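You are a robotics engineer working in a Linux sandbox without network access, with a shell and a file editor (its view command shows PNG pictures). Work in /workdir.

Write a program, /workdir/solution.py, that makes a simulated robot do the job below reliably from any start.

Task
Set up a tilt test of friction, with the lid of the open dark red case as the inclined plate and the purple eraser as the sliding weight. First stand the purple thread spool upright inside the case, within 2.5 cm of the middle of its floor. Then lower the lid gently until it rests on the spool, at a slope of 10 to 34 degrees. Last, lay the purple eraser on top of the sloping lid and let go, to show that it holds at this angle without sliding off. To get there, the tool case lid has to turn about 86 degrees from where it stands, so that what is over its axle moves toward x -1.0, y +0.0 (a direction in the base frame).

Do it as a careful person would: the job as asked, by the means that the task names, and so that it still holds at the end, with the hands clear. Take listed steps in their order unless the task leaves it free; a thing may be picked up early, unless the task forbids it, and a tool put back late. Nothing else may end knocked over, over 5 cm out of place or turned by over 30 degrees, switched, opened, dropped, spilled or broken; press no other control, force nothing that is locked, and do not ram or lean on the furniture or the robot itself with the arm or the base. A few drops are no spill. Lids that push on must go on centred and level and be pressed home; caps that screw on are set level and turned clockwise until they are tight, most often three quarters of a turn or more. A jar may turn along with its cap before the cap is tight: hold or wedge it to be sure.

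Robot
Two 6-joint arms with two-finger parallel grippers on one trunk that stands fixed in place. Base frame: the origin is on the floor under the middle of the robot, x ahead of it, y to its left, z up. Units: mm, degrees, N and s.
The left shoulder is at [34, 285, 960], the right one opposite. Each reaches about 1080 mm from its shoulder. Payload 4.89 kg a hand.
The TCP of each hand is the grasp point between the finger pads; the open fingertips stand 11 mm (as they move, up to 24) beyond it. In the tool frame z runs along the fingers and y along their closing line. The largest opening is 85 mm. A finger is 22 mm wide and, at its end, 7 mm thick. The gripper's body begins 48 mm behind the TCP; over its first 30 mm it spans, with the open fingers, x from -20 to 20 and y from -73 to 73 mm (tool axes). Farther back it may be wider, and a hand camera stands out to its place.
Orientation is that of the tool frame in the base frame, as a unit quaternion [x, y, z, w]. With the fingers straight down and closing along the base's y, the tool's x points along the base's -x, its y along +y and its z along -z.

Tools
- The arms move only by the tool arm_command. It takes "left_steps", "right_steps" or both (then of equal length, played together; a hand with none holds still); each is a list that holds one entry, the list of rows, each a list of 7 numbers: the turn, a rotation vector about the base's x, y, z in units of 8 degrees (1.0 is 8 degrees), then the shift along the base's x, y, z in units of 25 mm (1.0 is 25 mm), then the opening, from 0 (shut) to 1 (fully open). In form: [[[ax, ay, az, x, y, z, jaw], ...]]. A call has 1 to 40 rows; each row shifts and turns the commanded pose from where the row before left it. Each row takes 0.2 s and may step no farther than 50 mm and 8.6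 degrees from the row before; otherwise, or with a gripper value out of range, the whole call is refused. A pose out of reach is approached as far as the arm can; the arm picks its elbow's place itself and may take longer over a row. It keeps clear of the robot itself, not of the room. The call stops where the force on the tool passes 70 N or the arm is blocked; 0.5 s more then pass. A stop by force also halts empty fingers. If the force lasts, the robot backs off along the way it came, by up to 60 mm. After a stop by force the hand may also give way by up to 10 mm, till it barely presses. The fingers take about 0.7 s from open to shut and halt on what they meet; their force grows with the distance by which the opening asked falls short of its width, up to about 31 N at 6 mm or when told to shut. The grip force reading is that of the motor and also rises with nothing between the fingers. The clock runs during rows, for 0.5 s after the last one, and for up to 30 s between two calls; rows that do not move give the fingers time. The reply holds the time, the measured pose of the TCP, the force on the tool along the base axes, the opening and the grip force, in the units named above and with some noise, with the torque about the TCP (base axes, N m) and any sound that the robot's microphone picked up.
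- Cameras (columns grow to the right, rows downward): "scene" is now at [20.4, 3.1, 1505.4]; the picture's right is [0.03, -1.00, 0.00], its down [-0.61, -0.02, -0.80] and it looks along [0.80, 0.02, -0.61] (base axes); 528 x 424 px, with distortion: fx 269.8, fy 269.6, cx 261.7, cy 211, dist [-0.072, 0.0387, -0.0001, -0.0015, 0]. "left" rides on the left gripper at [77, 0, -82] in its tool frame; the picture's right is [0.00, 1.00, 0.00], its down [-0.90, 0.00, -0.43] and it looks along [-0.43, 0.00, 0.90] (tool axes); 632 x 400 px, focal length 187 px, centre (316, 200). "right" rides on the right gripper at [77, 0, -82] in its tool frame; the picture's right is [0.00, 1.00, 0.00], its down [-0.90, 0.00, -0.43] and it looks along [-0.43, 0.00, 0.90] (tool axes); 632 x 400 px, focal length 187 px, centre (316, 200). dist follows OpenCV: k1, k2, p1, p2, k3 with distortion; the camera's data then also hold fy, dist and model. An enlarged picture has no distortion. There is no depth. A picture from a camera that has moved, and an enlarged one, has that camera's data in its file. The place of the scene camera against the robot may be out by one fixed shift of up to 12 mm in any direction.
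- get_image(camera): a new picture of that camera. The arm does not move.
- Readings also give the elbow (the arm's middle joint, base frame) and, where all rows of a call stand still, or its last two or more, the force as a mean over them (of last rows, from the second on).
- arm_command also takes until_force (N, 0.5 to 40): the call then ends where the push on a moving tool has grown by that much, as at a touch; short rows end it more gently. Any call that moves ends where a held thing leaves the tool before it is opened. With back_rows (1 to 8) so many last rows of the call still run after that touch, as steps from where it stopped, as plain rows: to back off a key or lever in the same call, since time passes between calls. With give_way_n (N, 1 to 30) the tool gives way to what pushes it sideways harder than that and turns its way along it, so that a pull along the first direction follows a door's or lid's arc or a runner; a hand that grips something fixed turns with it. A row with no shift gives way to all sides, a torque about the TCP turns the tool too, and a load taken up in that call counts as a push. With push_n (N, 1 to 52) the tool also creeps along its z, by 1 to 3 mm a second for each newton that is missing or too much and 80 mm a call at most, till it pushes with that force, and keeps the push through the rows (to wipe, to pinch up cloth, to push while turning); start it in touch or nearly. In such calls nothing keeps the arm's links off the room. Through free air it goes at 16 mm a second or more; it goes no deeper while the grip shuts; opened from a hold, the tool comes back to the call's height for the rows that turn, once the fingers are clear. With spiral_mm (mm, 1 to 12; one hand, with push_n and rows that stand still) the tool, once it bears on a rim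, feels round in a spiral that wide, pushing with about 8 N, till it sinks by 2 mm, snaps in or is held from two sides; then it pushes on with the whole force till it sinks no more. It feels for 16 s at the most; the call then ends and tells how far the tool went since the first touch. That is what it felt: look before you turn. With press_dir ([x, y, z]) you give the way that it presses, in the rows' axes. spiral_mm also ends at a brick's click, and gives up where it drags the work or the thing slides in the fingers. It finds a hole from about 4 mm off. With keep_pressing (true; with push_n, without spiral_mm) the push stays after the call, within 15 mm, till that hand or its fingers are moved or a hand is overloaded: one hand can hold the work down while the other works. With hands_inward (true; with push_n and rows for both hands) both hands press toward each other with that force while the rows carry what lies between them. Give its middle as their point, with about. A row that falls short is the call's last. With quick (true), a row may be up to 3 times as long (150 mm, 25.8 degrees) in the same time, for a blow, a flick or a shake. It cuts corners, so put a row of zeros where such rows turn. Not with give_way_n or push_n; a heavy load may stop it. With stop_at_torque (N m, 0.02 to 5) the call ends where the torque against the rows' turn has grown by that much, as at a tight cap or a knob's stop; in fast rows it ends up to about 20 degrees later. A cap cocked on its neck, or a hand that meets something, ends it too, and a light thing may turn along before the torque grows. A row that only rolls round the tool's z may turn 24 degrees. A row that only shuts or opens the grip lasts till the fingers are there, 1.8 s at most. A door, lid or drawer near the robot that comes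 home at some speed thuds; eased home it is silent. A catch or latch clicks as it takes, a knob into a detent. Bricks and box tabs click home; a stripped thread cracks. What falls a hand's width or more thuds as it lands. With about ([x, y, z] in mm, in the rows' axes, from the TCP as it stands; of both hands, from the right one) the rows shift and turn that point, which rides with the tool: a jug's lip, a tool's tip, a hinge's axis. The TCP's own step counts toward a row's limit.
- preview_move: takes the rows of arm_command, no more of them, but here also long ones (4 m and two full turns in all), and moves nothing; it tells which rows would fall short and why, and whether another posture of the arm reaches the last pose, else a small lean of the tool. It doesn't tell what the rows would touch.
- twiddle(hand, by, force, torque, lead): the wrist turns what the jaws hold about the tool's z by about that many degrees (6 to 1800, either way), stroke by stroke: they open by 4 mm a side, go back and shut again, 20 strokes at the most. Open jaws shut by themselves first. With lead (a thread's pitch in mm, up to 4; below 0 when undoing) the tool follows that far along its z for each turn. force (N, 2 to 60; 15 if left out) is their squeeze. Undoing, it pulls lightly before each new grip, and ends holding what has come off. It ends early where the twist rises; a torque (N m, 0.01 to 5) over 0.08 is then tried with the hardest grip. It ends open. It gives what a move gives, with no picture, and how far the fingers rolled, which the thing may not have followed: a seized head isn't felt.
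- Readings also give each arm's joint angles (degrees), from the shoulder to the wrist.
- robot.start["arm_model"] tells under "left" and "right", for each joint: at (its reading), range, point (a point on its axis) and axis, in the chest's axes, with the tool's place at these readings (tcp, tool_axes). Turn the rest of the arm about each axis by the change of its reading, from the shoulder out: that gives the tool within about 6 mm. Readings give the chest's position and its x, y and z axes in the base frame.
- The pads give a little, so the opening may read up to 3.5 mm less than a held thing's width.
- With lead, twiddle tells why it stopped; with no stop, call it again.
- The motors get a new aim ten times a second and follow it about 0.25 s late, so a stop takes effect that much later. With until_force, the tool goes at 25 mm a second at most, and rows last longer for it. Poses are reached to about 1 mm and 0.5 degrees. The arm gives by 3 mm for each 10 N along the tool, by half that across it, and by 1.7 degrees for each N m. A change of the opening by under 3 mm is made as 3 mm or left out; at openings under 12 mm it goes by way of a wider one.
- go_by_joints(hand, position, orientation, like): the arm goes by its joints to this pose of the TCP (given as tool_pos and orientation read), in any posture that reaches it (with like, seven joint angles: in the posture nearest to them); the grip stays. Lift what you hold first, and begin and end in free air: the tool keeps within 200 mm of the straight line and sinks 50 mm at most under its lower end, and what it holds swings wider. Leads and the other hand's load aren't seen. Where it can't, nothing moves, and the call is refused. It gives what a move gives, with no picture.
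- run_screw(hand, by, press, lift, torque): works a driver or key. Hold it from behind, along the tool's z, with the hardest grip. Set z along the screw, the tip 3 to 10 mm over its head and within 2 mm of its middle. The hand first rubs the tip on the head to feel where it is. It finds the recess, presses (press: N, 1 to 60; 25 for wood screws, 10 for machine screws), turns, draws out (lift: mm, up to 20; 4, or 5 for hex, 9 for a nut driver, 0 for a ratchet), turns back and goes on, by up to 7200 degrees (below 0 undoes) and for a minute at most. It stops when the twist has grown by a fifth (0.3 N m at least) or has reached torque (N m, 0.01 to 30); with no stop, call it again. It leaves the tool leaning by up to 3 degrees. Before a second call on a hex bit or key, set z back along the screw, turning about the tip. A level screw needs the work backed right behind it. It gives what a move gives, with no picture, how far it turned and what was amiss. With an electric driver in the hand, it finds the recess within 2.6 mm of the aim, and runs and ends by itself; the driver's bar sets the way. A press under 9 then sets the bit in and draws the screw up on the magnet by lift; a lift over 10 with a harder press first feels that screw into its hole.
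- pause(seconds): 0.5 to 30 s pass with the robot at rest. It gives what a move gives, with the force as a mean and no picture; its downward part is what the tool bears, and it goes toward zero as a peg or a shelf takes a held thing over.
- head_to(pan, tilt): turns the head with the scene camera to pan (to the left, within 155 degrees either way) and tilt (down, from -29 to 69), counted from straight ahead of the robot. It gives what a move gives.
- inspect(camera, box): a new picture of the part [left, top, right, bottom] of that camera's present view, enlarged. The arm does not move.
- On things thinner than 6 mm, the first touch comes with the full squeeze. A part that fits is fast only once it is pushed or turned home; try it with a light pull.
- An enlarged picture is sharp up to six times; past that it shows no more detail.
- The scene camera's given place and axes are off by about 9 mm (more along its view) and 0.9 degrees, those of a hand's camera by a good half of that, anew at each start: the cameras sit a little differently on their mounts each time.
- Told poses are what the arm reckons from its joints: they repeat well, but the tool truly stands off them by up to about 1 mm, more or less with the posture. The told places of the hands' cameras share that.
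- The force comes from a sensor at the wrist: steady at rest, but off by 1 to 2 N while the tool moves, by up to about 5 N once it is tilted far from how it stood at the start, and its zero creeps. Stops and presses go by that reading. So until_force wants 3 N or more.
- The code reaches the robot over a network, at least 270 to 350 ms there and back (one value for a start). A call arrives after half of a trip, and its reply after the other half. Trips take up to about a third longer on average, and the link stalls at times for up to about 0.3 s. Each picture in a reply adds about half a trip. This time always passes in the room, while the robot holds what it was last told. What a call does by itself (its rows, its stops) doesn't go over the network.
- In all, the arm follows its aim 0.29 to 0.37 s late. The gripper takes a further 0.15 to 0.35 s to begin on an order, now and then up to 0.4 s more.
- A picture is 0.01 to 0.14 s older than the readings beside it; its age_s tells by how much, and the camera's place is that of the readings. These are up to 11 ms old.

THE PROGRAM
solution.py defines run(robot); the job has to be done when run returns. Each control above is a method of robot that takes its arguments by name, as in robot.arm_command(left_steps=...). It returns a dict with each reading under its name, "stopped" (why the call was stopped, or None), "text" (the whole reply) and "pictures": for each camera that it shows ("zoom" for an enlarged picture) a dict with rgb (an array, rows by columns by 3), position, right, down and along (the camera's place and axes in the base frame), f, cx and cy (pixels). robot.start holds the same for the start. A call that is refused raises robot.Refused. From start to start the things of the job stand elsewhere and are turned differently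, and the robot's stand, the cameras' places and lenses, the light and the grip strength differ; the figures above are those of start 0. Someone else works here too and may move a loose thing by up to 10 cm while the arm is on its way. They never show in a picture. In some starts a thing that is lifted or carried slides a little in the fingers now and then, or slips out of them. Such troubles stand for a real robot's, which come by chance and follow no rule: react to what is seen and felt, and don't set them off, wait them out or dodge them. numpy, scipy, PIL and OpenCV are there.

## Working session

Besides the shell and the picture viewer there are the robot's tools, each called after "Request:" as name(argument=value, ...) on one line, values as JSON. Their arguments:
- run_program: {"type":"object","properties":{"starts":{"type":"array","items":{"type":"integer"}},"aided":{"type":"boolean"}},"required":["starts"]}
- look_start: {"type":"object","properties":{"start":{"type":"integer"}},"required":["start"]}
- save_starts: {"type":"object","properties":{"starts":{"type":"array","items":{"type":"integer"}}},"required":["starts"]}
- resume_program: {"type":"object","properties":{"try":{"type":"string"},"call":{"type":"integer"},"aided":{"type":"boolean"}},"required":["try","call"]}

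Start 0 reads:
time_s: 0.0
left_tool_pos: [526.2, 193.2, 1177.7]
left_orientation: [0.0, 1.0, 0.0, 0.0]
left_ft_force: [0.0, 0.0, 0.0]
left_ft_torque: [0.0, 0.0, 0.0]
left_grip_width: 85.2
left_gripper_force: 0.1
left_joint angles: [10.9, 1.4, 0.0, 83.5, 84.9, 90.0, 10.9]
left_elbow: [69.1, 411.1, 1385.0]
right_tool_pos: [503.3, -247.9, 1161.5]
right_orientation: [0.0, 1.0, 0.0, 0.001]
right_ft_force: [0.0, 0.0, 0.0]
right_ft_torque: [0.0, 0.0, 0.0]
right_grip_width: 85.2
right_gripper_force: 0.0
right_joint angles: [4.9, -4.8, 0.0, 91.9, 87.2, 90.0, 4.9]
right_elbow: [23.8, -416.1, 1383.1]
chest position: [0.1, -0.1, 959.8]
chest axes: [[1.0, -0.0002, 0.0], [0.0002, 1.0, 0.0], [0.0, 0.0, 1.0]]
head pan, tilt: [1.7, 37.3]
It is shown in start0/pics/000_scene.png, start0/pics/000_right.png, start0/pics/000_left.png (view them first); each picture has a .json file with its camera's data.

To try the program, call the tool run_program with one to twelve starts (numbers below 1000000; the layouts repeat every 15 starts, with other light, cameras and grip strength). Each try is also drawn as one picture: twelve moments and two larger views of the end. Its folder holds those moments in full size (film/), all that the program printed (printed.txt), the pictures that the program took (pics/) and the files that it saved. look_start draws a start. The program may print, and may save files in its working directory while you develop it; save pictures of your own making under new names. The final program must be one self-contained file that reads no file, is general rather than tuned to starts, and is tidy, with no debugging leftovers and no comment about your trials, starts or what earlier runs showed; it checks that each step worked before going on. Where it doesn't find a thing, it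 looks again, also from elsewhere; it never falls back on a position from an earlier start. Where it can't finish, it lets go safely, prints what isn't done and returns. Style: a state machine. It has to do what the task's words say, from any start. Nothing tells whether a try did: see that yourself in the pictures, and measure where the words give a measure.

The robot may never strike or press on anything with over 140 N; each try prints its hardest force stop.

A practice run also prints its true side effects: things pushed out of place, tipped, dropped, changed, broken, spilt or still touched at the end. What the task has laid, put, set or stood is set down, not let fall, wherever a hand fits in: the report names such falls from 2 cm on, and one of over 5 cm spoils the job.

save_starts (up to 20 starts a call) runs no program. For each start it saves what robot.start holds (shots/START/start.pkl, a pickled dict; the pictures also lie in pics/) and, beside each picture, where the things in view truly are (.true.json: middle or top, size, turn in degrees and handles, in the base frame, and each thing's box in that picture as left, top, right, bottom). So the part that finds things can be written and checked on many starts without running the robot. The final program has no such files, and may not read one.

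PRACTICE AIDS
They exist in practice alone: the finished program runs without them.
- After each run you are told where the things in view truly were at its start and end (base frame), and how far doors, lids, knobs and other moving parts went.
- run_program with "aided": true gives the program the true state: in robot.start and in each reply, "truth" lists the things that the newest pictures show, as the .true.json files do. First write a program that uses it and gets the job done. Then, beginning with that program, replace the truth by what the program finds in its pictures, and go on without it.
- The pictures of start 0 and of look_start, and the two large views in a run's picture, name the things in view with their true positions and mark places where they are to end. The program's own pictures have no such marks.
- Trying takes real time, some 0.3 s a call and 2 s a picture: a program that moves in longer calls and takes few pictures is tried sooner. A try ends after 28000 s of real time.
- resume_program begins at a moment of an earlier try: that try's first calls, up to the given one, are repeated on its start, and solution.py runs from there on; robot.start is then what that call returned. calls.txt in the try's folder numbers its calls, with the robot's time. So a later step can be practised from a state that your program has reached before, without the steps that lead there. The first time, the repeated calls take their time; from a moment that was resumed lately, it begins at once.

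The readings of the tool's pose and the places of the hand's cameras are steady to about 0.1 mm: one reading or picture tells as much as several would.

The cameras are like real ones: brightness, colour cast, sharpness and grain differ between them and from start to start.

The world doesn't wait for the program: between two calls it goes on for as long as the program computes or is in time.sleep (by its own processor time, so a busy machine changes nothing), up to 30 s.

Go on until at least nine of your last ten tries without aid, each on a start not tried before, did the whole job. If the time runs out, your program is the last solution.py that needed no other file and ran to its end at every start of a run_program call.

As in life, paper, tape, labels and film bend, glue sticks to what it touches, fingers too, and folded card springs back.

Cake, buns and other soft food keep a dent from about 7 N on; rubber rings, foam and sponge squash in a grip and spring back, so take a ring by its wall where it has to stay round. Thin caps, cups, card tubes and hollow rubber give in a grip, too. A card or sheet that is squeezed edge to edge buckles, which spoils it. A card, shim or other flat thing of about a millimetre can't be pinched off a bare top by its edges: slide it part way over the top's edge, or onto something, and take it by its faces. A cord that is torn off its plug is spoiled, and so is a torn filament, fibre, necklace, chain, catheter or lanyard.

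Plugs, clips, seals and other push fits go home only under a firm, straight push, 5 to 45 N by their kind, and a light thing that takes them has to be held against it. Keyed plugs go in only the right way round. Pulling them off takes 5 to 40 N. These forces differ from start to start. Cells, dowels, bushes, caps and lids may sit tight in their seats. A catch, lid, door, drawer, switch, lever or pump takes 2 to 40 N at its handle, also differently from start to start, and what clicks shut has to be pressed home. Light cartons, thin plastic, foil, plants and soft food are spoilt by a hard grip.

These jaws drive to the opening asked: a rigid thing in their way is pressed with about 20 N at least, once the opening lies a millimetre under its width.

```bash
cd /workdir; ls -laR . | head -50; cat start0/pics/*.json; nproc; python3 -V
```

```text
.:
total 16
drwxr-xr-x  4 agent agent 4096 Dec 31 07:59 .
drwxr-xr-x 22 root  root  4096 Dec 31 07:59 ..
drwxr-xr-x  2 agent agent 4096 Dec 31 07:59 pics
drwxr-xr-x  3 agent agent 4096 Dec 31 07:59 start0

./pics:
total 8
drwxr-xr-x 2 agent agent 4096 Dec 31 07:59 .
drwxr-xr-x 4 agent agent 4096 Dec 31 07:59 ..

./start0:
total 12
drwxr-xr-x 3 agent agent 4096 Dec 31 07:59 .
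drwxr-xr-x 4 agent agent 4096 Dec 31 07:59 ..
drwxr-xr-x 2 agent agent 4096 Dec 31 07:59 pics

./start0/pics:
total 1024
drwxr-xr-x 2 agent agent   4096 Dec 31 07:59 .
drwxr-xr-x 3 agent agent   4096 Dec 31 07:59 ..
-rw-r--r-- 1 agent agent    192 Jan  1  1970 000_left.json
-rw-r--r-- 1 agent agent 328158 Jan  1  1970 000_left.png
-rw-r--r-- 1 agent agent    196 Jan  1  1970 000_right.json
-rw-r--r-- 1 agent agent 386408 Jan  1  1970 000_right.png
-rw-r--r-- 1 agent agent    271 Jan  1  1970 000_scene.json
-rw-r--r-- 1 agent agent 306035 Jan  1  1970 000_scene.png
{"position": [448.8, 192.5, 1259.2], "right": [0.0001, 1.0, -0.0006], "down": [0.903, 0.0001, 0.4295], "along": [0.4295, -0.0006, -0.903], "f": 186.8, "cx": 316.0, "cy": 200.0, "age_s": 0.124}{"position": [426.3, -247.8, 1242.7], "right": [0.0007, 1.0, -0.0004], "down": [0.9021, -0.0005, 0.4314], "along": [0.4314, -0.0007, -0.9021], "f": 186.8, "cx": 316.0, "cy": 200.0, "age_s": 0.121}{"position": [20.4, 3.1, 1505.4], "right": [0.029, -0.9996, 0.0], "down": [-0.6052, -0.0175, -0.7959], "along": [0.7955, 0.0231, -0.6055], "f": 269.8, "cx": 261.7, "cy": 211.0, "fy": 269.6, "dist": [-0.072, 0.0387, -0.0001, -0.0015, 0], "model": "radial", "age_s": 0.124}2
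Python 3.13.15
```

View /workdir/start0/pics/000_scene.png

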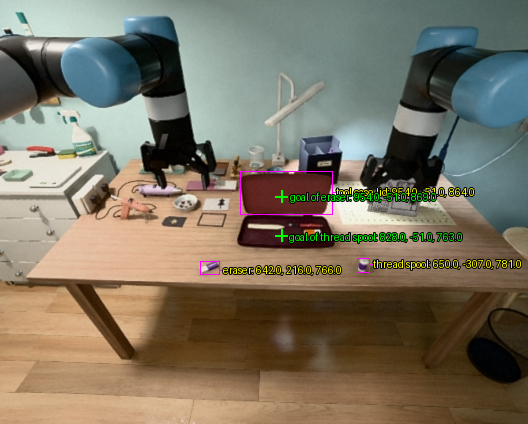

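View /workdir/start0/pics/000_right.png

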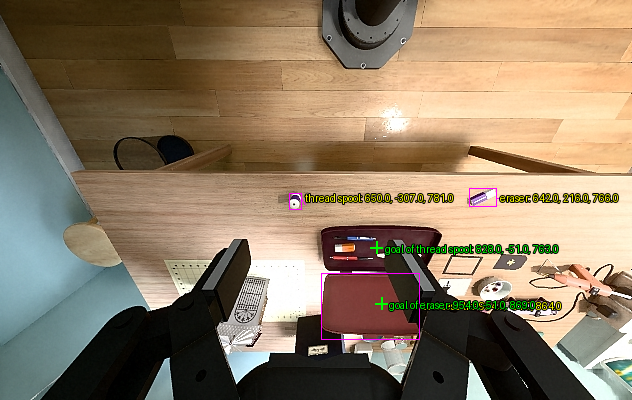

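View /workdir/start0/pics/000_left.png

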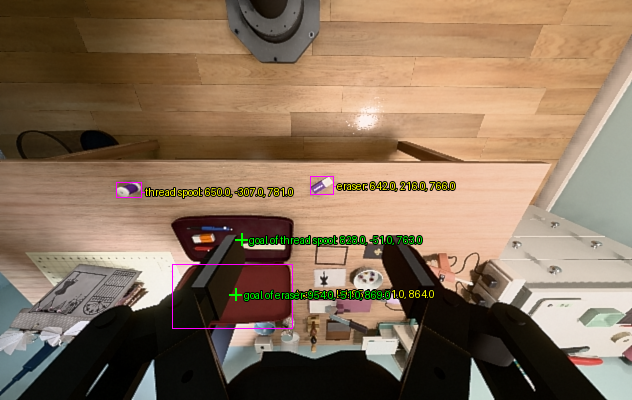

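Request:
save_starts(starts=[0,1,2,3,4,5,6,7,8,9,10,11,12,13,14,15,16,17,18,19])

```text
shots/0: start.pkl, pics/000_scene.true.json, pics/000_right.true.json, pics/000_left.true.json
shots/1: start.pkl, pics/000_scene.true.json, pics/000_right.true.json, pics/000_left.true.json
shots/2: start.pkl, pics/000_scene.true.json, pics/000_right.true.json, pics/000_left.true.json
shots/3: start.pkl, pics/000_scene.true.json, pics/000_right.true.json, pics/000_left.true.json
shots/4: start.pkl, pics/000_scene.true.json, pics/000_right.true.json, pics/000_left.true.json
shots/5: start.pkl, pics/000_scene.true.json, pics/000_right.true.json, pics/000_left.true.json
shots/6: start.pkl, pics/000_scene.true.json, pics/000_right.true.json, pics/000_left.true.json
shots/7: start.pkl, pics/000_scene.true.json, pics/000_right.true.json, pics/000_left.true.json
shots/8: start.pkl, pics/000_scene.true.json, pics/000_right.true.json, pics/000_left.true.json
shots/9: start.pkl, pics/000_scene.true.json, pics/000_right.true.json, pics/000_left.true.json
shots/10: start.pkl, pics/000_scene.true.json, pics/000_right.true.json, pics/000_left.true.json
shots/11: start.pkl, pics/000_scene.true.json, pics/000_right.true.json, pics/000_left.true.json
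shots/12: start.pkl, pics/000_scene.true.json, pics/000_right.true.json, pics/000_left.true.json
shots/13: start.pkl, pics/000_scene.true.json, pics/000_right.true.json, pics/000_left.true.json
shots/14: start.pkl, pics/000_scene.true.json, pics/000_right.true.json, pics/000_left.true.json
shots/15: start.pkl, pics/000_scene.true.json, pics/000_right.true.json, pics/000_left.true.json
shots/16: start.pkl, pics/000_scene.true.json, pics/000_right.true.json, pics/000_left.true.json
shots/17: start.pkl, pics/000_scene.true.json, pics/000_right.true.json, pics/000_left.true.json
shots/18: start.pkl, pics/000_scene.true.json, pics/000_right.true.json, pics/000_left.true.json
shots/19: start.pkl, pics/000_scene.true.json, pics/000_right.true.json, pics/000_left.true.json
```

```bash
cd /workdir; ls -R shots/0; cat shots/0/pics/000_scene.true.json; echo; python3 -c "
import pickle
d=pickle.load(open('shots/0/start.pkl','rb'))
for k,v in d.items():
    if k=='pictures':
        for c,p in v.items(): print(c,{a:(b if a!='rgb' else b.shape) for a,b in p.items()})
    else: print(k,':',v)
"; pip list 2>/dev/null
```

```text
shots/0:
pics
start.pkl

shots/0/pics:
000_left.json
000_left.png
000_left.true.json
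000_right.json
000_right.png
000_right.true.json
000_scene.json
000_scene.png
000_scene.true.json
{"time_s": 0.0, "things": [{"name": "thread spool", "centre": [650.0, -307.0, 781.0], "size": [28.0, 28.0, 43.0], "yaw": -127.0, "tilt": 0, "foot_top_z": [760.0, 803.0], "box": [357, 258, 369, 272]}, {"name": "tool case", "top": [828.0, -51.0, 763.0], "size": [310.0, 136.0], "yaw": -90.0}, {"name": "tool case lid", "centre": [954.0, -51.0, 864.0], "handles": [[974.0, -102.0, 953.0]], "moves": "turns", "axis": [0.0, 1.0, 0.0], "pivot": [916.0, -51.0, 782.0], "now": 108.0, "shut_open": [0.0, 108.0], "box": [240, 171, 332, 214]}, {"name": "eraser", "centre": [642.0, 216.0, 766.0], "size": [62.0, 22.0, 12.0], "yaw": 123.0, "tilt": 0, "foot_top_z": [760.0, 772.0], "box": [200, 261, 219, 274]}]}
stopped : None
text : time_s: 0.0
left_tool_pos: [526.2, 193.2, 1177.7]
left_orientation: [0.0, 1.0, 0.0, 0.0]
left_ft_force: [0.0, 0.0, 0.0]
left_ft_torque: [0.0, 0.0, 0.0]
left_grip_width: 85.2
left_gripper_force: 0.1
left_joint angles: [10.9, 1.4, 0.0, 83.5, 84.9, 90.0, 10.9]
left_elbow: [69.1, 411.1, 1385.0]
right_tool_pos: [503.3, -247.9, 1161.5]
right_orientation: [0.0, 1.0, 0.0, 0.001]
right_ft_force: [0.0, 0.0, 0.0]
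right_ft_torque: [0.0, 0.0, 0.0]
right_grip_width: 85.2
right_gripper_force: 0.0
right_joint angles: [4.9, -4.8, 0.0, 91.9, 87.2, 90.0, 4.9]
right_elbow: [23.8, -416.1, 1383.1]
chest position: [0.1, -0.1, 959.8]
chest axes: [[1.0, -0.0002, 0.0], [0.0002, 1.0, 0.0], [0.0, 0.0, 1.0]]
head pan, tilt: [1.7, 37.3]
time_s : 0.0
left_tool_pos : [526.2, 193.2, 1177.7]
left_orientation : [0.0, 1.0, 0.0, 0.0]
left_ft_force : [0.0, 0.0, 0.0]
left_ft_torque : [0.0, 0.0, 0.0]
left_grip_width : 85.2
left_gripper_force : 0.1
left_joint angles : [10.9, 1.4, 0.0, 83.5, 84.9, 90.0, 10.9]
left_elbow : [69.1, 411.1, 1385.0]
right_tool_pos : [503.3, -247.9, 1161.5]
right_orientation : [0.0, 1.0, 0.0, 0.001]
right_ft_force : [0.0, 0.0, 0.0]
right_ft_torque : [0.0, 0.0, 0.0]
right_grip_width : 85.2
right_gripper_force : 0.0
right_joint angles : [4.9, -4.8, 0.0, 91.9, 87.2, 90.0, 4.9]
right_elbow : [23.8, -416.1, 1383.1]
chest position : [0.1, -0.1, 959.8]
chest axes : [[1.0, -0.0002, 0.0], [0.0002, 1.0, 0.0], [0.0, 0.0, 1.0]]
head pan, tilt : [1.7, 37.3]
scene {'position': array([  20.4,    3.1, 1505.4]), 'right': array([ 0.029 , -0.9996,  0.    ]), 'down': array([-0.6052, -0.0175, -0.7959]), 'along': array([ 0.7955,  0.0231, -0.6055]), 'f': 269.8, 'cx': 261.7, 'cy': 211.0, 'fy': 269.6, 'dist': array([-0.072 ,  0.0387, -0.0001, -0.0015,  0.    ]), 'model': 'radial', 'age_s': 0.124, 'rgb': (424, 528, 3)}
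right {'position': array([ 426.3, -247.8, 1242.7]), 'right': array([ 7.e-04,  1.e+00, -4.e-04]), 'down': array([ 9.021e-01, -5.000e-04,  4.314e-01]), 'along': array([ 4.314e-01, -7.000e-04, -9.021e-01]), 'f': 186.8, 'cx': 316.0, 'cy': 200.0, 'age_s': 0.121, 'rgb': (400, 632, 3)}
left {'position': array([ 448.8,  192.5, 1259.2]), 'right': array([ 1.e-04,  1.e+00, -6.e-04]), 'down': array([9.030e-01, 1.000e-04, 4.295e-01]), 'along': array([ 4.295e-01, -6.000e-04, -9.030e-01]), 'f': 186.8, 'cx': 316.0, 'cy': 200.0, 'age_s': 0.124, 'rgb': (400, 632, 3)}
arm_model : {'left': {'at': [10.94, 1.39, 0.0, 83.51, 84.88, 90.0, 10.94], 'range': [[-170.0, 170.0], [-95.0, 112.0], [0.0, 0.0], [2.0, 164.0], [-66.0, 273.0], [-170.0, 170.0], [-175.0, 175.0]], 'point': [[60.0, 420.0, 0.0], [33.8, 284.5, 0.0], [33.8, 284.5, 0.0], [68.8, 411.2, 424.9], [452.2, 337.1, 459.7], [428.1, 212.4, 459.7], [526.2, 193.4, 359.7]], 'axis': [[0.0, 0.0, -1.0], [0.1897, 0.9818, 0.0], [0.0, 0.0, 0.0], [0.1897, 0.9818, 0.0], [-0.1897, -0.9818, 0.0], [0.9818, -0.1897, -0.0004], [0.0004, -0.0001, 1.0]], 'slides': [False, False, False, False, False, False, False], 'tcp': [526.2, 193.4, 217.6], 'tool_axes': [[-1.0, -0.0001, 0.0004], [-0.0001, 1.0, 0.0001], [-0.0004, 0.0001, -1.0]]}, 'right': {'at': [4.86, -4.82, 0.0, 91.9, 87.18, 89.98, 4.89], 'range': [[-170.0, 170.0], [-95.0, 112.0], [0.0, 0.0], [2.0, 164.0], [-66.0, 273.0], [-170.0, 170.0], [-175.0, 175.0]], 'point': [[60.0, -420.0, 0.0], [48.3, -282.5, 0.0], [48.3, -282.5, 0.0], [23.9, -416.1, 423.5], [413.9, -382.9, 443.4], [403.2, -256.3, 443.4], [503.0, -247.8, 343.6]], 'axis': [[0.0, 0.0, 1.0], [-0.0847, 0.9964, 0.0], [0.0, 0.0, 0.0], [-0.0847, 0.9964, 0.0], [0.0847, -0.9964, 0.0], [-0.9964, -0.0847, -0.0016], [0.0015, 0.0006, -1.0]], 'slides': [False, False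, False, False, False, False, False], 'tcp': [503.2, -247.7, 201.5], 'tool_axes': [[-1.0, 0.0004, -0.0015], [0.0004, 1.0, 0.0006], [0.0015, 0.0006, -1.0]]}}
```

```bash
cd /workdir; python3 -c "
import pickle,json
for s in range(20):
    d=pickle.load(open(f'shots/{s}/start.pkl','rb'))
    th={}
    for c in ['scene','left','right']:
        for t in json.load(open(f'shots/{s}/pics/000_{c}.true.json'))['things']:
            th.setdefault(t['name'],t)
    print(s,d['left_tool_pos'],d['right_tool_pos'],d['chest position'],d['head pan, tilt'], d['pictures']['scene']['position'],d['pictures']['scene']['f'],d['pictures']['left']['f'])
    for n,t in th.items(): print('   ',{k:v for k,v in t.items() if k!='box'})
"
python3 -c "
from PIL import Image
for g in range(4):
    W=Image.new('RGB',(528*3,424*2))
    for i in range(5):
        s=g*5+i
        W.paste(Image.open(f'/workdir/shots/{s}/pics/000_scene.png'),((i%3)*528,(i//3)*424))
    W.save(f'/tmp/m{g}.png')
"; python3 -c "import cv2,scipy,numpy;print(cv2.__version__,scipy.__version__,numpy.__version__)"; python3 -c "import matplotlib"
```

```text
0 [526.2, 193.2, 1177.7] [503.3, -247.9, 1161.5] [0.1, -0.1, 959.8] [1.7, 37.3] [  20.4    3.1 1505.4] 269.8 186.8
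    {'name': 'thread spool', 'centre': [650.0, -307.0, 781.0], 'size': [28.0, 28.0, 43.0], 'yaw': -127.0, 'tilt': 0, 'foot_top_z': [760.0, 803.0]}
    {'name': 'tool case', 'top': [828.0, -51.0, 763.0], 'size': [310.0, 136.0], 'yaw': -90.0}
    {'name': 'tool case lid', 'centre': [954.0, -51.0, 864.0], 'handles': [[974.0, -102.0, 953.0]], 'moves': 'turns', 'axis': [0.0, 1.0, 0.0], 'pivot': [916.0, -51.0, 782.0], 'now': 108.0, 'shut_open': [0.0, 108.0]}
    {'name': 'eraser', 'centre': [642.0, 216.0, 766.0], 'size': [62.0, 22.0, 12.0], 'yaw': 123.0, 'tilt': 0, 'foot_top_z': [760.0, 772.0]}
1 [519.2, 212.6, 1109.1] [529.6, -183.4, 1134.1] [-0.0, 0.0, 960.0] [0.4, 31.7] [2.4800e+01 8.0000e-01 1.5159e+03] 205.3 186.8
    {'name': 'thread spool', 'centre': [665.0, -245.0, 781.0], 'size': [28.0, 28.0, 43.0], 'yaw': -86.0, 'tilt': 0, 'foot_top_z': [760.0, 803.0]}
    {'name': 'tool case', 'top': [778.0, 0.0, 763.0], 'size': [310.0, 136.0], 'yaw': -90.0}
    {'name': 'tool case lid', 'centre': [904.0, -1.0, 864.0], 'handles': [[924.0, -51.0, 953.0]], 'moves': 'turns', 'axis': [0.0, 1.0, 0.0], 'pivot': [866.0, 0.0, 782.0], 'now': 108.0, 'shut_open': [0.0, 108.0]}
    {'name': 'eraser', 'centre': [646.0, 260.0, 766.0], 'size': [62.0, 22.0, 12.0], 'yaw': 115.0, 'tilt': 0, 'foot_top_z': [760.0, 772.0]}
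    {'name': 'pen', 'centre': [735.0, -81.0, 768.0], 'size': [142.0, 12.0, 10.0], 'yaw': -92.0, 'tilt': 0, 'foot_top_z': [763.0, 773.0]}
2 [624.8, 218.2, 1120.3] [526.4, -191.6, 1141.4] [-0.0, 0.0, 960.1] [0.4, 37.7] [2.0100e+01 8.0000e-01 1.5046e+03] 277.9 186.8
    {'name': 'thread spool', 'centre': [646.0, -266.0, 781.0], 'size': [28.0, 28.0, 43.0], 'yaw': 34.0, 'tilt': 0, 'foot_top_z': [760.0, 803.0]}
    {'name': 'tool case', 'top': [778.0, 0.0, 763.0], 'size': [310.0, 136.0], 'yaw': -90.0}
    {'name': 'tool case lid', 'centre': [904.0, -1.0, 864.0], 'handles': [[924.0, -51.0, 953.0]], 'moves': 'turns', 'axis': [0.0, 1.0, 0.0], 'pivot': [866.0, 0.0, 782.0], 'now': 108.0, 'shut_open': [0.0, 108.0]}
    {'name': 'eraser', 'centre': [731.0, 287.0, 766.0], 'size': [62.0, 22.0, 12.0], 'yaw': -11.0, 'tilt': 0, 'foot_top_z': [760.0, 772.0]}
    {'name': 'bone folder', 'centre': [808.0, 76.0, 766.0], 'size': [146.0, 20.0, 6.0], 'yaw': -92.0, 'tilt': 0, 'foot_top_z': [763.0, 769.0]}
    {'name': 'window frame', 'centre': [854.0, 305.0, 761.0], 'size': [110.0, 86.0, 2.0], 'yaw': -93.0, 'tilt': 0, 'foot_top_z': [760.0, 762.0]}
    {'name': 'pen', 'centre': [735.0, -81.0, 768.0], 'size': [142.0, 12.0, 10.0], 'yaw': -92.0, 'tilt': 0, 'foot_top_z': [763.0, 773.0]}
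3 [520.0, 208.5, 1134.8] [533.3, -289.8, 1173.9] [0.0, -0.1, 959.9] [-8.9, 47.9] [   8.4  -14.7 1486.7] 229.8 186.8
    {'name': 'thread spool', 'centre': [603.0, -320.0, 781.0], 'size': [28.0, 28.0, 43.0], 'yaw': -98.0, 'tilt': 0, 'foot_top_z': [760.0, 803.0]}
    {'name': 'tool case', 'top': [778.0, -51.0, 763.0], 'size': [310.0, 136.0], 'yaw': -90.0}
    {'name': 'tool case lid', 'centre': [904.0, -51.0, 864.0], 'handles': [[924.0, -102.0, 953.0]], 'moves': 'turns', 'axis': [0.0, 1.0, 0.0], 'pivot': [866.0, -51.0, 782.0], 'now': 108.0, 'shut_open': [0.0, 108.0]}
    {'name': 'eraser', 'centre': [585.0, 208.0, 766.0], 'size': [62.0, 22.0, 12.0], 'yaw': -63.0, 'tilt': 0, 'foot_top_z': [760.0, 772.0]}
4 [540.1, 153.3, 1118.7] [522.6, -202.6, 1176.4] [-0.0, 0.0, 960.0] [-9.8, 37.8] [  18.5  -18.  1504.3] 221.3 186.8
    {'name': 'thread spool', 'centre': [622.0, -254.0, 781.0], 'size': [28.0, 28.0, 43.0], 'yaw': -179.0, 'tilt': 0, 'foot_top_z': [760.0, 803.0]}
    {'name': 'tool case', 'top': [728.0, -1.0, 763.0], 'size': [310.0, 136.0], 'yaw': -90.0}
    {'name': 'tool case lid', 'centre': [854.0, -1.0, 864.0], 'handles': [[874.0, -52.0, 953.0]], 'moves': 'turns', 'axis': [0.0, 1.0, 0.0], 'pivot': [816.0, -1.0, 782.0], 'now': 108.0, 'shut_open': [0.0, 108.0]}
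    {'name': 'eraser', 'centre': [545.0, 201.0, 766.0], 'size': [62.0, 22.0, 12.0], 'yaw': 176.0, 'tilt': 0, 'foot_top_z': [760.0, 772.0]}
    {'name': 'bone folder', 'centre': [758.0, 76.0, 766.0], 'size': [146.0, 20.0, 6.0], 'yaw': -92.0, 'tilt': 0, 'foot_top_z': [763.0, 769.0]}
    {'name': 'pen', 'centre': [685.0, -82.0, 768.0], 'size': [142.0, 12.0, 10.0], 'yaw': -92.0, 'tilt': 0, 'foot_top_z': [763.0, 773.0]}
5 [529.6, 182.2, 1176.7] [623.7, -331.9, 1108.0] [-0.0, -0.0, 960.1] [-4.3, 38.2] [  19.3   -8.  1503.6] 214.1 186.8
    {'name': 'thread spool', 'centre': [610.0, -313.0, 781.0], 'size': [28.0, 28.0, 43.0], 'yaw': -70.0, 'tilt': 0, 'foot_top_z': [760.0, 803.0]}
    {'name': 'tool case', 'top': [778.0, -1.0, 763.0], 'size': [310.0, 136.0], 'yaw': -90.0}
    {'name': 'tool case lid', 'centre': [904.0, -1.0, 864.0], 'handles': [[924.0, -52.0, 953.0]], 'moves': 'turns', 'axis': [0.0, 1.0, 0.0], 'pivot': [866.0, -1.0, 782.0], 'now': 108.0, 'shut_open': [0.0, 108.0]}
    {'name': 'eraser', 'centre': [626.0, 208.0, 766.0], 'size': [62.0, 22.0, 12.0], 'yaw': -83.0, 'tilt': 0, 'foot_top_z': [760.0, 772.0]}
    {'name': 'large tulle bow', 'centre': [944.0, -425.0, 956.0], 'corners': [[956.0, -376.0, 951.0], [934.0, -371.0, 951.0], [935.0, -483.0, 947.0], [943.0, -479.0, 957.0]], 'top_z': 980.0, 'own_corners': [[935.0, -483.0, 947.0], [943.0, -413.0, 978.0], [940.0, -396.0, 924.0], [950.0, -372.0, 932.0]], 'lies_open': 0.33}
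    {'name': 'small tulle bow', 'centre': [933.0, -515.0, 969.0], 'corners': [[958.0, -489.0, 985.0], [925.0, -481.0, 966.0], [921.0, -550.0, 958.0], [941.0, -557.0, 982.0]], 'top_z': 1000.0, 'own_corners': [[927.0, -491.0, 995.0], [928.0, -511.0, 999.0], [924.0, -536.0, 995.0], [929.0, -480.0, 987.0]], 'lies_open': 0.23}
    {'name': 'album cover', 'centre': [929.0, -470.0, 860.0], 'handles': [[899.0, -564.0, 810.0]], 'moves': 'turns', 'axis': [0.18, 0.98, 0.0], 'pivot': [983.0, -373.0, 947.0], 'now': 24.8, 'shut_open': [0.0, 255.0]}
    {'name': 'pen', 'centre': [735.0, -82.0, 768.0], 'size': [142.0, 12.0, 10.0], 'yaw': -92.0, 'tilt': 0, 'foot_top_z': [763.0, 773.0]}
    {'name': 'striped album page', 'centre': [960.0, -471.0, 847.0], 'handles': [[943.0, -569.0, 814.0]], 'moves': 'turns', 'axis': [0.18, 0.98, 0.0], 'pivot': [983.0, -373.0, 947.0], 'now': 9.2, 'shut_open': [0.0, 255.0]}
6 [459.4, 117.7, 1177.5] [509.4, -234.8, 1105.7] [0.1, -0.0, 960.0] [-3.7, 39.0] [  18.7   -6.8 1502.3] 277.7 186.8
    {'name': 'thread spool', 'centre': [636.0, -303.0, 781.0], 'size': [28.0, 28.0, 43.0], 'yaw': -144.0, 'tilt': 0, 'foot_top_z': [760.0, 803.0]}
    {'name': 'tool case', 'top': [778.0, -51.0, 763.0], 'size': [310.0, 136.0], 'yaw': -90.0}
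    {'name': 'tool case lid', 'centre': [904.0, -51.0, 864.0], 'handles': [[924.0, -102.0, 953.0]], 'moves': 'turns', 'axis': [0.0, 1.0, 0.0], 'pivot': [866.0, -51.0, 782.0], 'now': 108.0, 'shut_open': [0.0, 108.0]}
    {'name': 'eraser', 'centre': [683.0, 211.0, 766.0], 'size': [62.0, 22.0, 12.0], 'yaw': 61.0, 'tilt': 0, 'foot_top_z': [760.0, 772.0]}
    {'name': 'pen', 'centre': [735.0, -132.0, 768.0], 'size': [142.0, 12.0, 10.0], 'yaw': -92.0, 'tilt': 0, 'foot_top_z': [763.0, 773.0]}
7 [626.9, 217.7, 1094.1] [573.0, -274.0, 1183.7] [0.1, 0.0, 959.9] [-1.4, 37.2] [  20.5   -2.7 1505.6] 269.2 186.8
    {'name': 'thread spool', 'centre': [671.0, -242.0, 781.0], 'size': [28.0, 28.0, 43.0], 'yaw': 49.0, 'tilt': 0, 'foot_top_z': [760.0, 803.0]}
    {'name': 'tool case', 'top': [728.0, -1.0, 763.0], 'size': [310.0, 136.0], 'yaw': -90.0}
    {'name': 'tool case lid', 'centre': [854.0, -1.0, 864.0], 'handles': [[874.0, -52.0, 953.0]], 'moves': 'turns', 'axis': [0.0, 1.0, 0.0], 'pivot': [816.0, -1.0, 782.0], 'now': 108.0, 'shut_open': [0.0, 108.0]}
    {'name': 'eraser', 'centre': [570.0, 300.0, 766.0], 'size': [62.0, 22.0, 12.0], 'yaw': 106.0, 'tilt': 0, 'foot_top_z': [760.0, 772.0]}
    {'name': 'bone folder', 'centre': [758.0, 76.0, 766.0], 'size': [146.0, 20.0, 6.0], 'yaw': -92.0, 'tilt': 0, 'foot_top_z': [763.0, 769.0]}
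    {'name': 'window frame', 'centre': [804.0, 305.0, 761.0], 'size': [110.0, 86.0, 2.0], 'yaw': -93.0, 'tilt': 0, 'foot_top_z': [760.0, 762.0]}
    {'name': 'large tulle bow', 'centre': [894.0, -425.0, 956.0], 'corners': [[906.0, -376.0, 951.0], [884.0, -371.0, 951.0], [885.0, -483.0, 947.0], [893.0, -479.0, 957.0]], 'top_z': 980.0, 'own_corners': [[885.0, -483.0, 947.0], [893.0, -413.0, 978.0], [890.0, -396.0, 924.0], [900.0, -372.0, 932.0]], 'lies_open': 0.33}
    {'name': 'pen', 'centre': [685.0, -82.0, 768.0], 'size': [142.0, 12.0, 10.0], 'yaw': -92.0, 'tilt': 0, 'foot_top_z': [763.0, 773.0]}
    {'name': 'powdered tag', 'centre': [788.0, 465.0, 761.0], 'size': [66.0, 95.0, 1.0], 'yaw': -4.0, 'tilt': 0, 'foot_top_z': [760.0, 761.0]}
    {'name': 'small tulle bow', 'centre': [883.0, -515.0, 969.0], 'corners': [[908.0, -489.0, 985.0], [875.0, -481.0, 966.0], [871.0, -550.0, 958.0], [891.0, -557.0, 982.0]], 'top_z': 1000.0, 'own_corners': [[877.0, -491.0, 995.0], [878.0, -511.0, 999.0], [874.0, -536.0, 995.0], [879.0, -480.0, 987.0]], 'lies_open': 0.23}
    {'name': 'window backing', 'centre': [912.0, 305.0, 761.0], 'size': [118.0, 94.0, 2.0], 'yaw': -88.0, 'tilt': 0, 'foot_top_z': [760.0, 762.0]}
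8 [632.0, 277.9, 1109.8] [519.8, -210.3, 1133.4] [-0.0, -0.2, 959.7] [0.3, 46.1] [1.1600e+01 5.0000e-01 1.4895e+03] 271.8 186.8
    {'name': 'thread spool', 'centre': [651.0, -352.0, 781.0], 'size': [28.0, 28.0, 43.0], 'yaw': -173.0, 'tilt': 0, 'foot_top_z': [760.0, 803.0]}
    {'name': 'tool case', 'top': [778.0, -1.0, 763.0], 'size': [310.0, 136.0], 'yaw': -90.0}
    {'name': 'tool case lid', 'centre': [904.0, -1.0, 864.0], 'handles': [[924.0, -52.0, 953.0]], 'moves': 'turns', 'axis': [0.0, 1.0, 0.0], 'pivot': [866.0, -1.0, 782.0], 'now': 108.0, 'shut_open': [0.0, 108.0]}
    {'name': 'eraser', 'centre': [665.0, 279.0, 766.0], 'size': [62.0, 22.0, 12.0], 'yaw': -77.0, 'tilt': 0, 'foot_top_z': [760.0, 772.0]}
    {'name': 'window frame', 'centre': [854.0, 305.0, 761.0], 'size': [110.0, 86.0, 2.0], 'yaw': -93.0, 'tilt': 0, 'foot_top_z': [760.0, 762.0]}
    {'name': 'bone folder', 'centre': [808.0, 76.0, 766.0], 'size': [146.0, 20.0, 6.0], 'yaw': -92.0, 'tilt': 0, 'foot_top_z': [763.0, 769.0]}
    {'name': 'pen', 'centre': [735.0, -82.0, 768.0], 'size': [142.0, 12.0, 10.0], 'yaw': -92.0, 'tilt': 0, 'foot_top_z': [763.0, 773.0]}
    {'name': 'powdered tag', 'centre': [838.0, 465.0, 761.0], 'size': [66.0, 95.0, 1.0], 'yaw': -4.0, 'tilt': 0, 'foot_top_z': [760.0, 761.0]}
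9 [523.9, 199.4, 1144.4] [527.3, -190.0, 1187.8] [0.0, 0.0, 960.1] [4.8, 39.0] [  18.6    8.8 1502.2] 239.6 186.8
    {'name': 'thread spool', 'centre': [757.0, -312.0, 781.0], 'size': [28.0, 28.0, 43.0], 'yaw': -170.0, 'tilt': 0, 'foot_top_z': [760.0, 803.0]}
    {'name': 'tool case', 'top': [828.0, -1.0, 763.0], 'size': [310.0, 136.0], 'yaw': -90.0}
    {'name': 'tool case lid', 'centre': [954.0, -1.0, 864.0], 'handles': [[974.0, -52.0, 953.0]], 'moves': 'turns', 'axis': [0.0, 1.0, 0.0], 'pivot': [916.0, -1.0, 782.0], 'now': 108.0, 'shut_open': [0.0, 108.0]}
    {'name': 'eraser', 'centre': [799.0, 287.0, 766.0], 'size': [62.0, 22.0, 12.0], 'yaw': -151.0, 'tilt': 0, 'foot_top_z': [760.0, 772.0]}
10 [532.9, 173.7, 1143.8] [534.4, -320.9, 1158.9] [-0.0, -0.1, 960.0] [-2.6, 43.8] [  14.1   -4.6 1493.7] 273.7 186.8
    {'name': 'thread spool', 'centre': [689.0, -265.0, 781.0], 'size': [28.0, 28.0, 43.0], 'yaw': 82.0, 'tilt': 0, 'foot_top_z': [760.0, 803.0]}
    {'name': 'tool case', 'top': [828.0, -1.0, 763.0], 'size': [310.0, 136.0], 'yaw': -90.0}
    {'name': 'tool case lid', 'centre': [954.0, -1.0, 864.0], 'handles': [[974.0, -52.0, 953.0]], 'moves': 'turns', 'axis': [0.0, 1.0, 0.0], 'pivot': [916.0, -1.0, 782.0], 'now': 108.0, 'shut_open': [0.0, 108.0]}
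    {'name': 'eraser', 'centre': [681.0, 162.0, 766.0], 'size': [62.0, 22.0, 12.0], 'yaw': -127.0, 'tilt': 0, 'foot_top_z': [760.0, 772.0]}
11 [516.4, 218.8, 1172.0] [526.6, -191.5, 1095.2] [0.2, 0.2, 959.9] [4.2, 37.3] [  20.2    7.8 1505.3] 280.8 186.8
    {'name': 'thread spool', 'centre': [567.0, -258.0, 781.0], 'size': [28.0, 28.0, 43.0], 'yaw': 85.0, 'tilt': 0, 'foot_top_z': [760.0, 803.0]}
    {'name': 'tool case', 'top': [728.0, 0.0, 763.0], 'size': [310.0, 136.0], 'yaw': -90.0}
    {'name': 'tool case lid', 'centre': [854.0, -1.0, 864.0], 'handles': [[874.0, -51.0, 953.0]], 'moves': 'turns', 'axis': [0.0, 1.0, 0.0], 'pivot': [816.0, 0.0, 782.0], 'now': 108.0, 'shut_open': [0.0, 108.0]}
    {'name': 'eraser', 'centre': [630.0, 212.0, 766.0], 'size': [62.0, 22.0, 12.0], 'yaw': -173.0, 'tilt': 0, 'foot_top_z': [760.0, 772.0]}
    {'name': 'pen', 'centre': [685.0, -81.0, 768.0], 'size': [142.0, 12.0, 10.0], 'yaw': -92.0, 'tilt': 0, 'foot_top_z': [763.0, 773.0]}
12 [505.9, 242.1, 1182.7] [608.4, -258.2, 1115.5] [-0.0, 0.1, 959.9] [-10.1, 48.7] [   7.1  -16.6 1485.2] 288.1 186.8
    {'name': 'thread spool', 'centre': [771.0, -288.0, 781.0], 'size': [28.0, 28.0, 43.0], 'yaw': 58.0, 'tilt': 0, 'foot_top_z': [760.0, 803.0]}
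    {'name': 'tool case', 'top': [778.0, -1.0, 763.0], 'size': [310.0, 136.0], 'yaw': -90.0}
    {'name': 'tool case lid', 'centre': [904.0, -1.0, 864.0], 'handles': [[924.0, -52.0, 953.0]], 'moves': 'turns', 'axis': [0.0, 1.0, 0.0], 'pivot': [866.0, -1.0, 782.0], 'now': 108.0, 'shut_open': [0.0, 108.0]}
    {'name': 'eraser', 'centre': [617.0, 186.0, 766.0], 'size': [62.0, 22.0, 12.0], 'yaw': 2.0, 'tilt': 0, 'foot_top_z': [760.0, 772.0]}
    {'name': 'large tulle bow', 'centre': [944.0, -425.0, 956.0], 'corners': [[956.0, -376.0, 951.0], [934.0, -371.0, 951.0], [935.0, -483.0, 947.0], [943.0, -479.0, 957.0]], 'top_z': 980.0, 'own_corners': [[935.0, -483.0, 947.0], [943.0, -413.0, 978.0], [940.0, -396.0, 924.0], [950.0, -372.0, 932.0]], 'lies_open': 0.33}
    {'name': 'pen', 'centre': [735.0, -82.0, 768.0], 'size': [142.0, 12.0, 10.0], 'yaw': -92.0, 'tilt': 0, 'foot_top_z': [763.0, 773.0]}
    {'name': 'small tulle bow', 'centre': [933.0, -515.0, 969.0], 'corners': [[958.0, -489.0, 985.0], [925.0, -481.0, 966.0], [921.0, -550.0, 958.0], [941.0, -557.0, 982.0]], 'top_z': 1000.0, 'own_corners': [[927.0, -491.0, 995.0], [928.0, -511.0, 999.0], [924.0, -536.0, 995.0], [929.0, -480.0, 987.0]], 'lies_open': 0.23}
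13 [462.3, 106.6, 1175.4] [534.3, -327.9, 1118.9] [0.1, -0.0, 960.0] [-9.1, 43.1] [  13.6  -15.9 1494.8] 270.8 186.8
    {'name': 'thread spool', 'centre': [657.0, -356.0, 781.0], 'size': [28.0, 28.0, 43.0], 'yaw': 18.0, 'tilt': 0, 'foot_top_z': [760.0, 803.0]}
    {'name': 'tool case', 'top': [728.0, -51.0, 763.0], 'size': [310.0, 136.0], 'yaw': -90.0}
    {'name': 'tool case lid', 'centre': [854.0, -51.0, 864.0], 'handles': [[874.0, -102.0, 953.0]], 'moves': 'turns', 'axis': [0.0, 1.0, 0.0], 'pivot': [816.0, -51.0, 782.0], 'now': 108.0, 'shut_open': [0.0, 108.0]}
    {'name': 'eraser', 'centre': [707.0, 256.0, 766.0], 'size': [62.0, 22.0, 12.0], 'yaw': 28.0, 'tilt': 0, 'foot_top_z': [760.0, 772.0]}
    {'name': 'large tulle bow', 'centre': [894.0, -475.0, 956.0], 'corners': [[906.0, -426.0, 951.0], [884.0, -421.0, 951.0], [885.0, -533.0, 947.0], [893.0, -529.0, 957.0]], 'top_z': 980.0, 'own_corners': [[885.0, -533.0, 947.0], [893.0, -463.0, 978.0], [890.0, -446.0, 924.0], [900.0, -422.0, 932.0]], 'lies_open': 0.33}
    {'name': 'pen', 'centre': [685.0, -132.0, 768.0], 'size': [142.0, 12.0, 10.0], 'yaw': -92.0, 'tilt': 0, 'foot_top_z': [763.0, 773.0]}
    {'name': 'small tulle bow', 'centre': [883.0, -565.0, 969.0], 'corners': [[908.0, -539.0, 985.0], [875.0, -531.0, 966.0], [871.0, -600.0, 958.0], [891.0, -607.0, 982.0]], 'top_z': 1000.0, 'own_corners': [[877.0, -541.0, 995.0], [878.0, -561.0, 999.0], [874.0, -586.0, 995.0], [879.0, -530.0, 987.0]], 'lies_open': 0.23}
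14 [652.4, 308.1, 1116.5] [492.7, -267.0, 1190.0] [0.1, -0.0, 960.0] [-5.4, 35.6] [  21.4  -10.2 1508.5] 205.8 186.8
    {'name': 'thread spool', 'centre': [666.0, -354.0, 781.0], 'size': [28.0, 28.0, 43.0], 'yaw': -159.0, 'tilt': 0, 'foot_top_z': [760.0, 803.0]}
    {'name': 'tool case', 'top': [728.0, -1.0, 763.0], 'size': [310.0, 136.0], 'yaw': -90.0}
    {'name': 'tool case lid', 'centre': [854.0, -1.0, 864.0], 'handles': [[874.0, -52.0, 953.0]], 'moves': 'turns', 'axis': [0.0, 1.0, 0.0], 'pivot': [816.0, -1.0, 782.0], 'now': 108.0, 'shut_open': [0.0, 108.0]}
    {'name': 'eraser', 'centre': [559.0, 247.0, 766.0], 'size': [62.0, 22.0, 12.0], 'yaw': -121.0, 'tilt': 0, 'foot_top_z': [760.0, 772.0]}
    {'name': 'window frame', 'centre': [804.0, 305.0, 761.0], 'size': [110.0, 86.0, 2.0], 'yaw': -93.0, 'tilt': 0, 'foot_top_z': [760.0, 762.0]}
    {'name': 'powdered tag', 'centre': [788.0, 465.0, 761.0], 'size': [66.0, 95.0, 1.0], 'yaw': -4.0, 'tilt': 0, 'foot_top_z': [760.0, 761.0]}
    {'name': 'bone folder', 'centre': [758.0, 76.0, 766.0], 'size': [146.0, 20.0, 6.0], 'yaw': -92.0, 'tilt': 0, 'foot_top_z': [763.0, 769.0]}
    {'name': 'paper rose', 'centre': [879.0, 433.0, 768.0], 'size': [21.0, 20.0, 8.0], 'yaw': 110.0, 'tilt': 0, 'foot_top_z': [764.0, 772.0]}
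    {'name': 'window backing', 'centre': [912.0, 305.0, 761.0], 'size': [118.0, 94.0, 2.0], 'yaw': -88.0, 'tilt': 0, 'foot_top_z': [760.0, 762.0]}
    {'name': 'glue gun switch', 'centre': [805.0, 630.0, 857.0], 'moves': 'turns', 'axis': [0.0, 0.88, 0.48], 'pivot': [805.0, 631.0, 855.0], 'now': -12.0, 'shut_open': [-12.0, 12.0]}
    {'name': 'rose dish', 'centre': [900.0, 440.0, 773.0], 'size': [104.0, 101.0, 27.0], 'yaw': -90.0, 'tilt': 0, 'foot_top_z': [760.0, 787.0]}
15 [596.6, 256.3, 1118.3] [510.5, -231.6, 1170.4] [-0.2, 0.1, 959.9] [-7.2, 35.0] [  21.5  -13.6 1509.6] 288.1 186.8
    {'name': 'thread spool', 'centre': [650.0, -307.0, 781.0], 'size': [28.0, 28.0, 43.0], 'yaw': -127.0, 'tilt': 0, 'foot_top_z': [760.0, 803.0]}
    {'name': 'tool case', 'top': [828.0, -51.0, 763.0], 'size': [310.0, 136.0], 'yaw': -90.0}
    {'name': 'tool case lid', 'centre': [954.0, -51.0, 864.0], 'handles': [[974.0, -102.0, 953.0]], 'moves': 'turns', 'axis': [0.0, 1.0, 0.0], 'pivot': [916.0, -51.0, 782.0], 'now': 108.0, 'shut_open': [0.0, 108.0]}
    {'name': 'eraser', 'centre': [642.0, 216.0, 766.0], 'size': [62.0, 22.0, 12.0], 'yaw': 123.0, 'tilt': 0, 'foot_top_z': [760.0, 772.0]}
16 [586.9, 286.1, 1173.3] [503.1, -247.4, 1200.9] [-0.1, -0.1, 960.0] [4.1, 29.2] [  26.1    7.9 1520.8] 215.8 186.8
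    {'name': 'thread spool', 'centre': [665.0, -245.0, 781.0], 'size': [28.0, 28.0, 43.0], 'yaw': -86.0, 'tilt': 0, 'foot_top_z': [760.0, 803.0]}
    {'name': 'tool case', 'top': [778.0, -1.0, 763.0], 'size': [310.0, 136.0], 'yaw': -90.0}
    {'name': 'tool case lid', 'centre': [904.0, -1.0, 864.0], 'handles': [[924.0, -52.0, 953.0]], 'moves': 'turns', 'axis': [0.0, 1.0, 0.0], 'pivot': [866.0, -1.0, 782.0], 'now': 108.0, 'shut_open': [0.0, 108.0]}
    {'name': 'eraser', 'centre': [646.0, 260.0, 766.0], 'size': [62.0, 22.0, 12.0], 'yaw': 115.0, 'tilt': 0, 'foot_top_z': [760.0, 772.0]}
17 [599.8, 275.6, 1122.5] [514.7, -223.1, 1145.2] [0.0, 0.1, 960.1] [-5.4, 30.8] [  24.9  -10.5 1517.6] 247.1 186.8
    {'name': 'thread spool', 'centre': [646.0, -266.0, 781.0], 'size': [28.0, 28.0, 43.0], 'yaw': 34.0, 'tilt': 0, 'foot_top_z': [760.0, 803.0]}
    {'name': 'tool case', 'top': [778.0, -1.0, 763.0], 'size': [310.0, 136.0], 'yaw': -90.0}
    {'name': 'tool case lid', 'centre': [904.0, -1.0, 864.0], 'handles': [[924.0, -52.0, 953.0]], 'moves': 'turns', 'axis': [0.0, 1.0, 0.0], 'pivot': [866.0, -1.0, 782.0], 'now': 108.0, 'shut_open': [0.0, 108.0]}
    {'name': 'eraser', 'centre': [731.0, 287.0, 766.0], 'size': [62.0, 22.0, 12.0], 'yaw': -11.0, 'tilt': 0, 'foot_top_z': [760.0, 772.0]}
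    {'name': 'window frame', 'centre': [854.0, 305.0, 761.0], 'size': [110.0, 86.0, 2.0], 'yaw': -93.0, 'tilt': 0, 'foot_top_z': [760.0, 762.0]}
18 [592.4, 246.3, 1127.8] [533.4, -322.3, 1162.4] [-0.2, -0.0, 960.2] [-0.3, 40.6] [ 1.7400e+01 -5.0000e-01  1.4993e+03] 241.9 186.8
    {'name': 'thread spool', 'centre': [603.0, -320.0, 781.0], 'size': [28.0, 28.0, 43.0], 'yaw': -98.0, 'tilt': 0, 'foot_top_z': [760.0, 803.0]}
    {'name': 'tool case', 'top': [778.0, -51.0, 763.0], 'size': [310.0, 136.0], 'yaw': -90.0}
    {'name': 'tool case lid', 'centre': [904.0, -51.0, 864.0], 'handles': [[924.0, -102.0, 953.0]], 'moves': 'turns', 'axis': [0.0, 1.0, 0.0], 'pivot': [866.0, -51.0, 782.0], 'now': 108.0, 'shut_open': [0.0, 108.0]}
    {'name': 'eraser', 'centre': [585.0, 208.0, 766.0], 'size': [62.0, 22.0, 12.0], 'yaw': -63.0, 'tilt': 0, 'foot_top_z': [760.0, 772.0]}
19 [530.3, 181.2, 1094.9] [524.2, -197.5, 1153.0] [-0.1, -0.1, 959.9] [0.9, 50.0] [6.9000e+00 1.4000e+00 1.4832e+03] 239.3 186.8
    {'name': 'thread spool', 'centre': [622.0, -254.0, 781.0], 'size': [28.0, 28.0, 43.0], 'yaw': -179.0, 'tilt': 0, 'foot_top_z': [760.0, 803.0]}
    {'name': 'tool case', 'top': [728.0, -1.0, 763.0], 'size': [310.0, 136.0], 'yaw': -90.0}
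    {'name': 'tool case lid', 'centre': [854.0, -1.0, 864.0], 'handles': [[874.0, -52.0, 953.0]], 'moves': 'turns', 'axis': [0.0, 1.0, 0.0], 'pivot': [816.0, -1.0, 782.0], 'now': 108.0, 'shut_open': [0.0, 108.0]}
    {'name': 'eraser', 'centre': [545.0, 201.0, 766.0], 'size': [62.0, 22.0, 12.0], 'yaw': 176.0, 'tilt': 0, 'foot_top_z': [760.0, 772.0]}
    {'name': 'bone folder', 'centre': [758.0, 76.0, 766.0], 'size': [146.0, 20.0, 6.0], 'yaw': -92.0, 'tilt': 0, 'foot_top_z': [763.0, 769.0]}
    {'name': 'pen', 'centre': [685.0, -82.0, 768.0], 'size': [142.0, 12.0, 10.0], 'yaw': -92.0, 'tilt': 0, 'foot_top_z': [763.0, 773.0]}
    {'name': 'window frame', 'centre': [804.0, 305.0, 761.0], 'size': [110.0, 86.0, 2.0], 'yaw': -93.0, 'tilt': 0, 'foot_top_z': [760.0, 762.0]}
4.12.0 1.16.1 2.3.5Traceback (most recent call last):
  File "<string>", line 1, in <module>
    import matplotlib
ModuleNotFoundError: No module named 'matplotlib'
```

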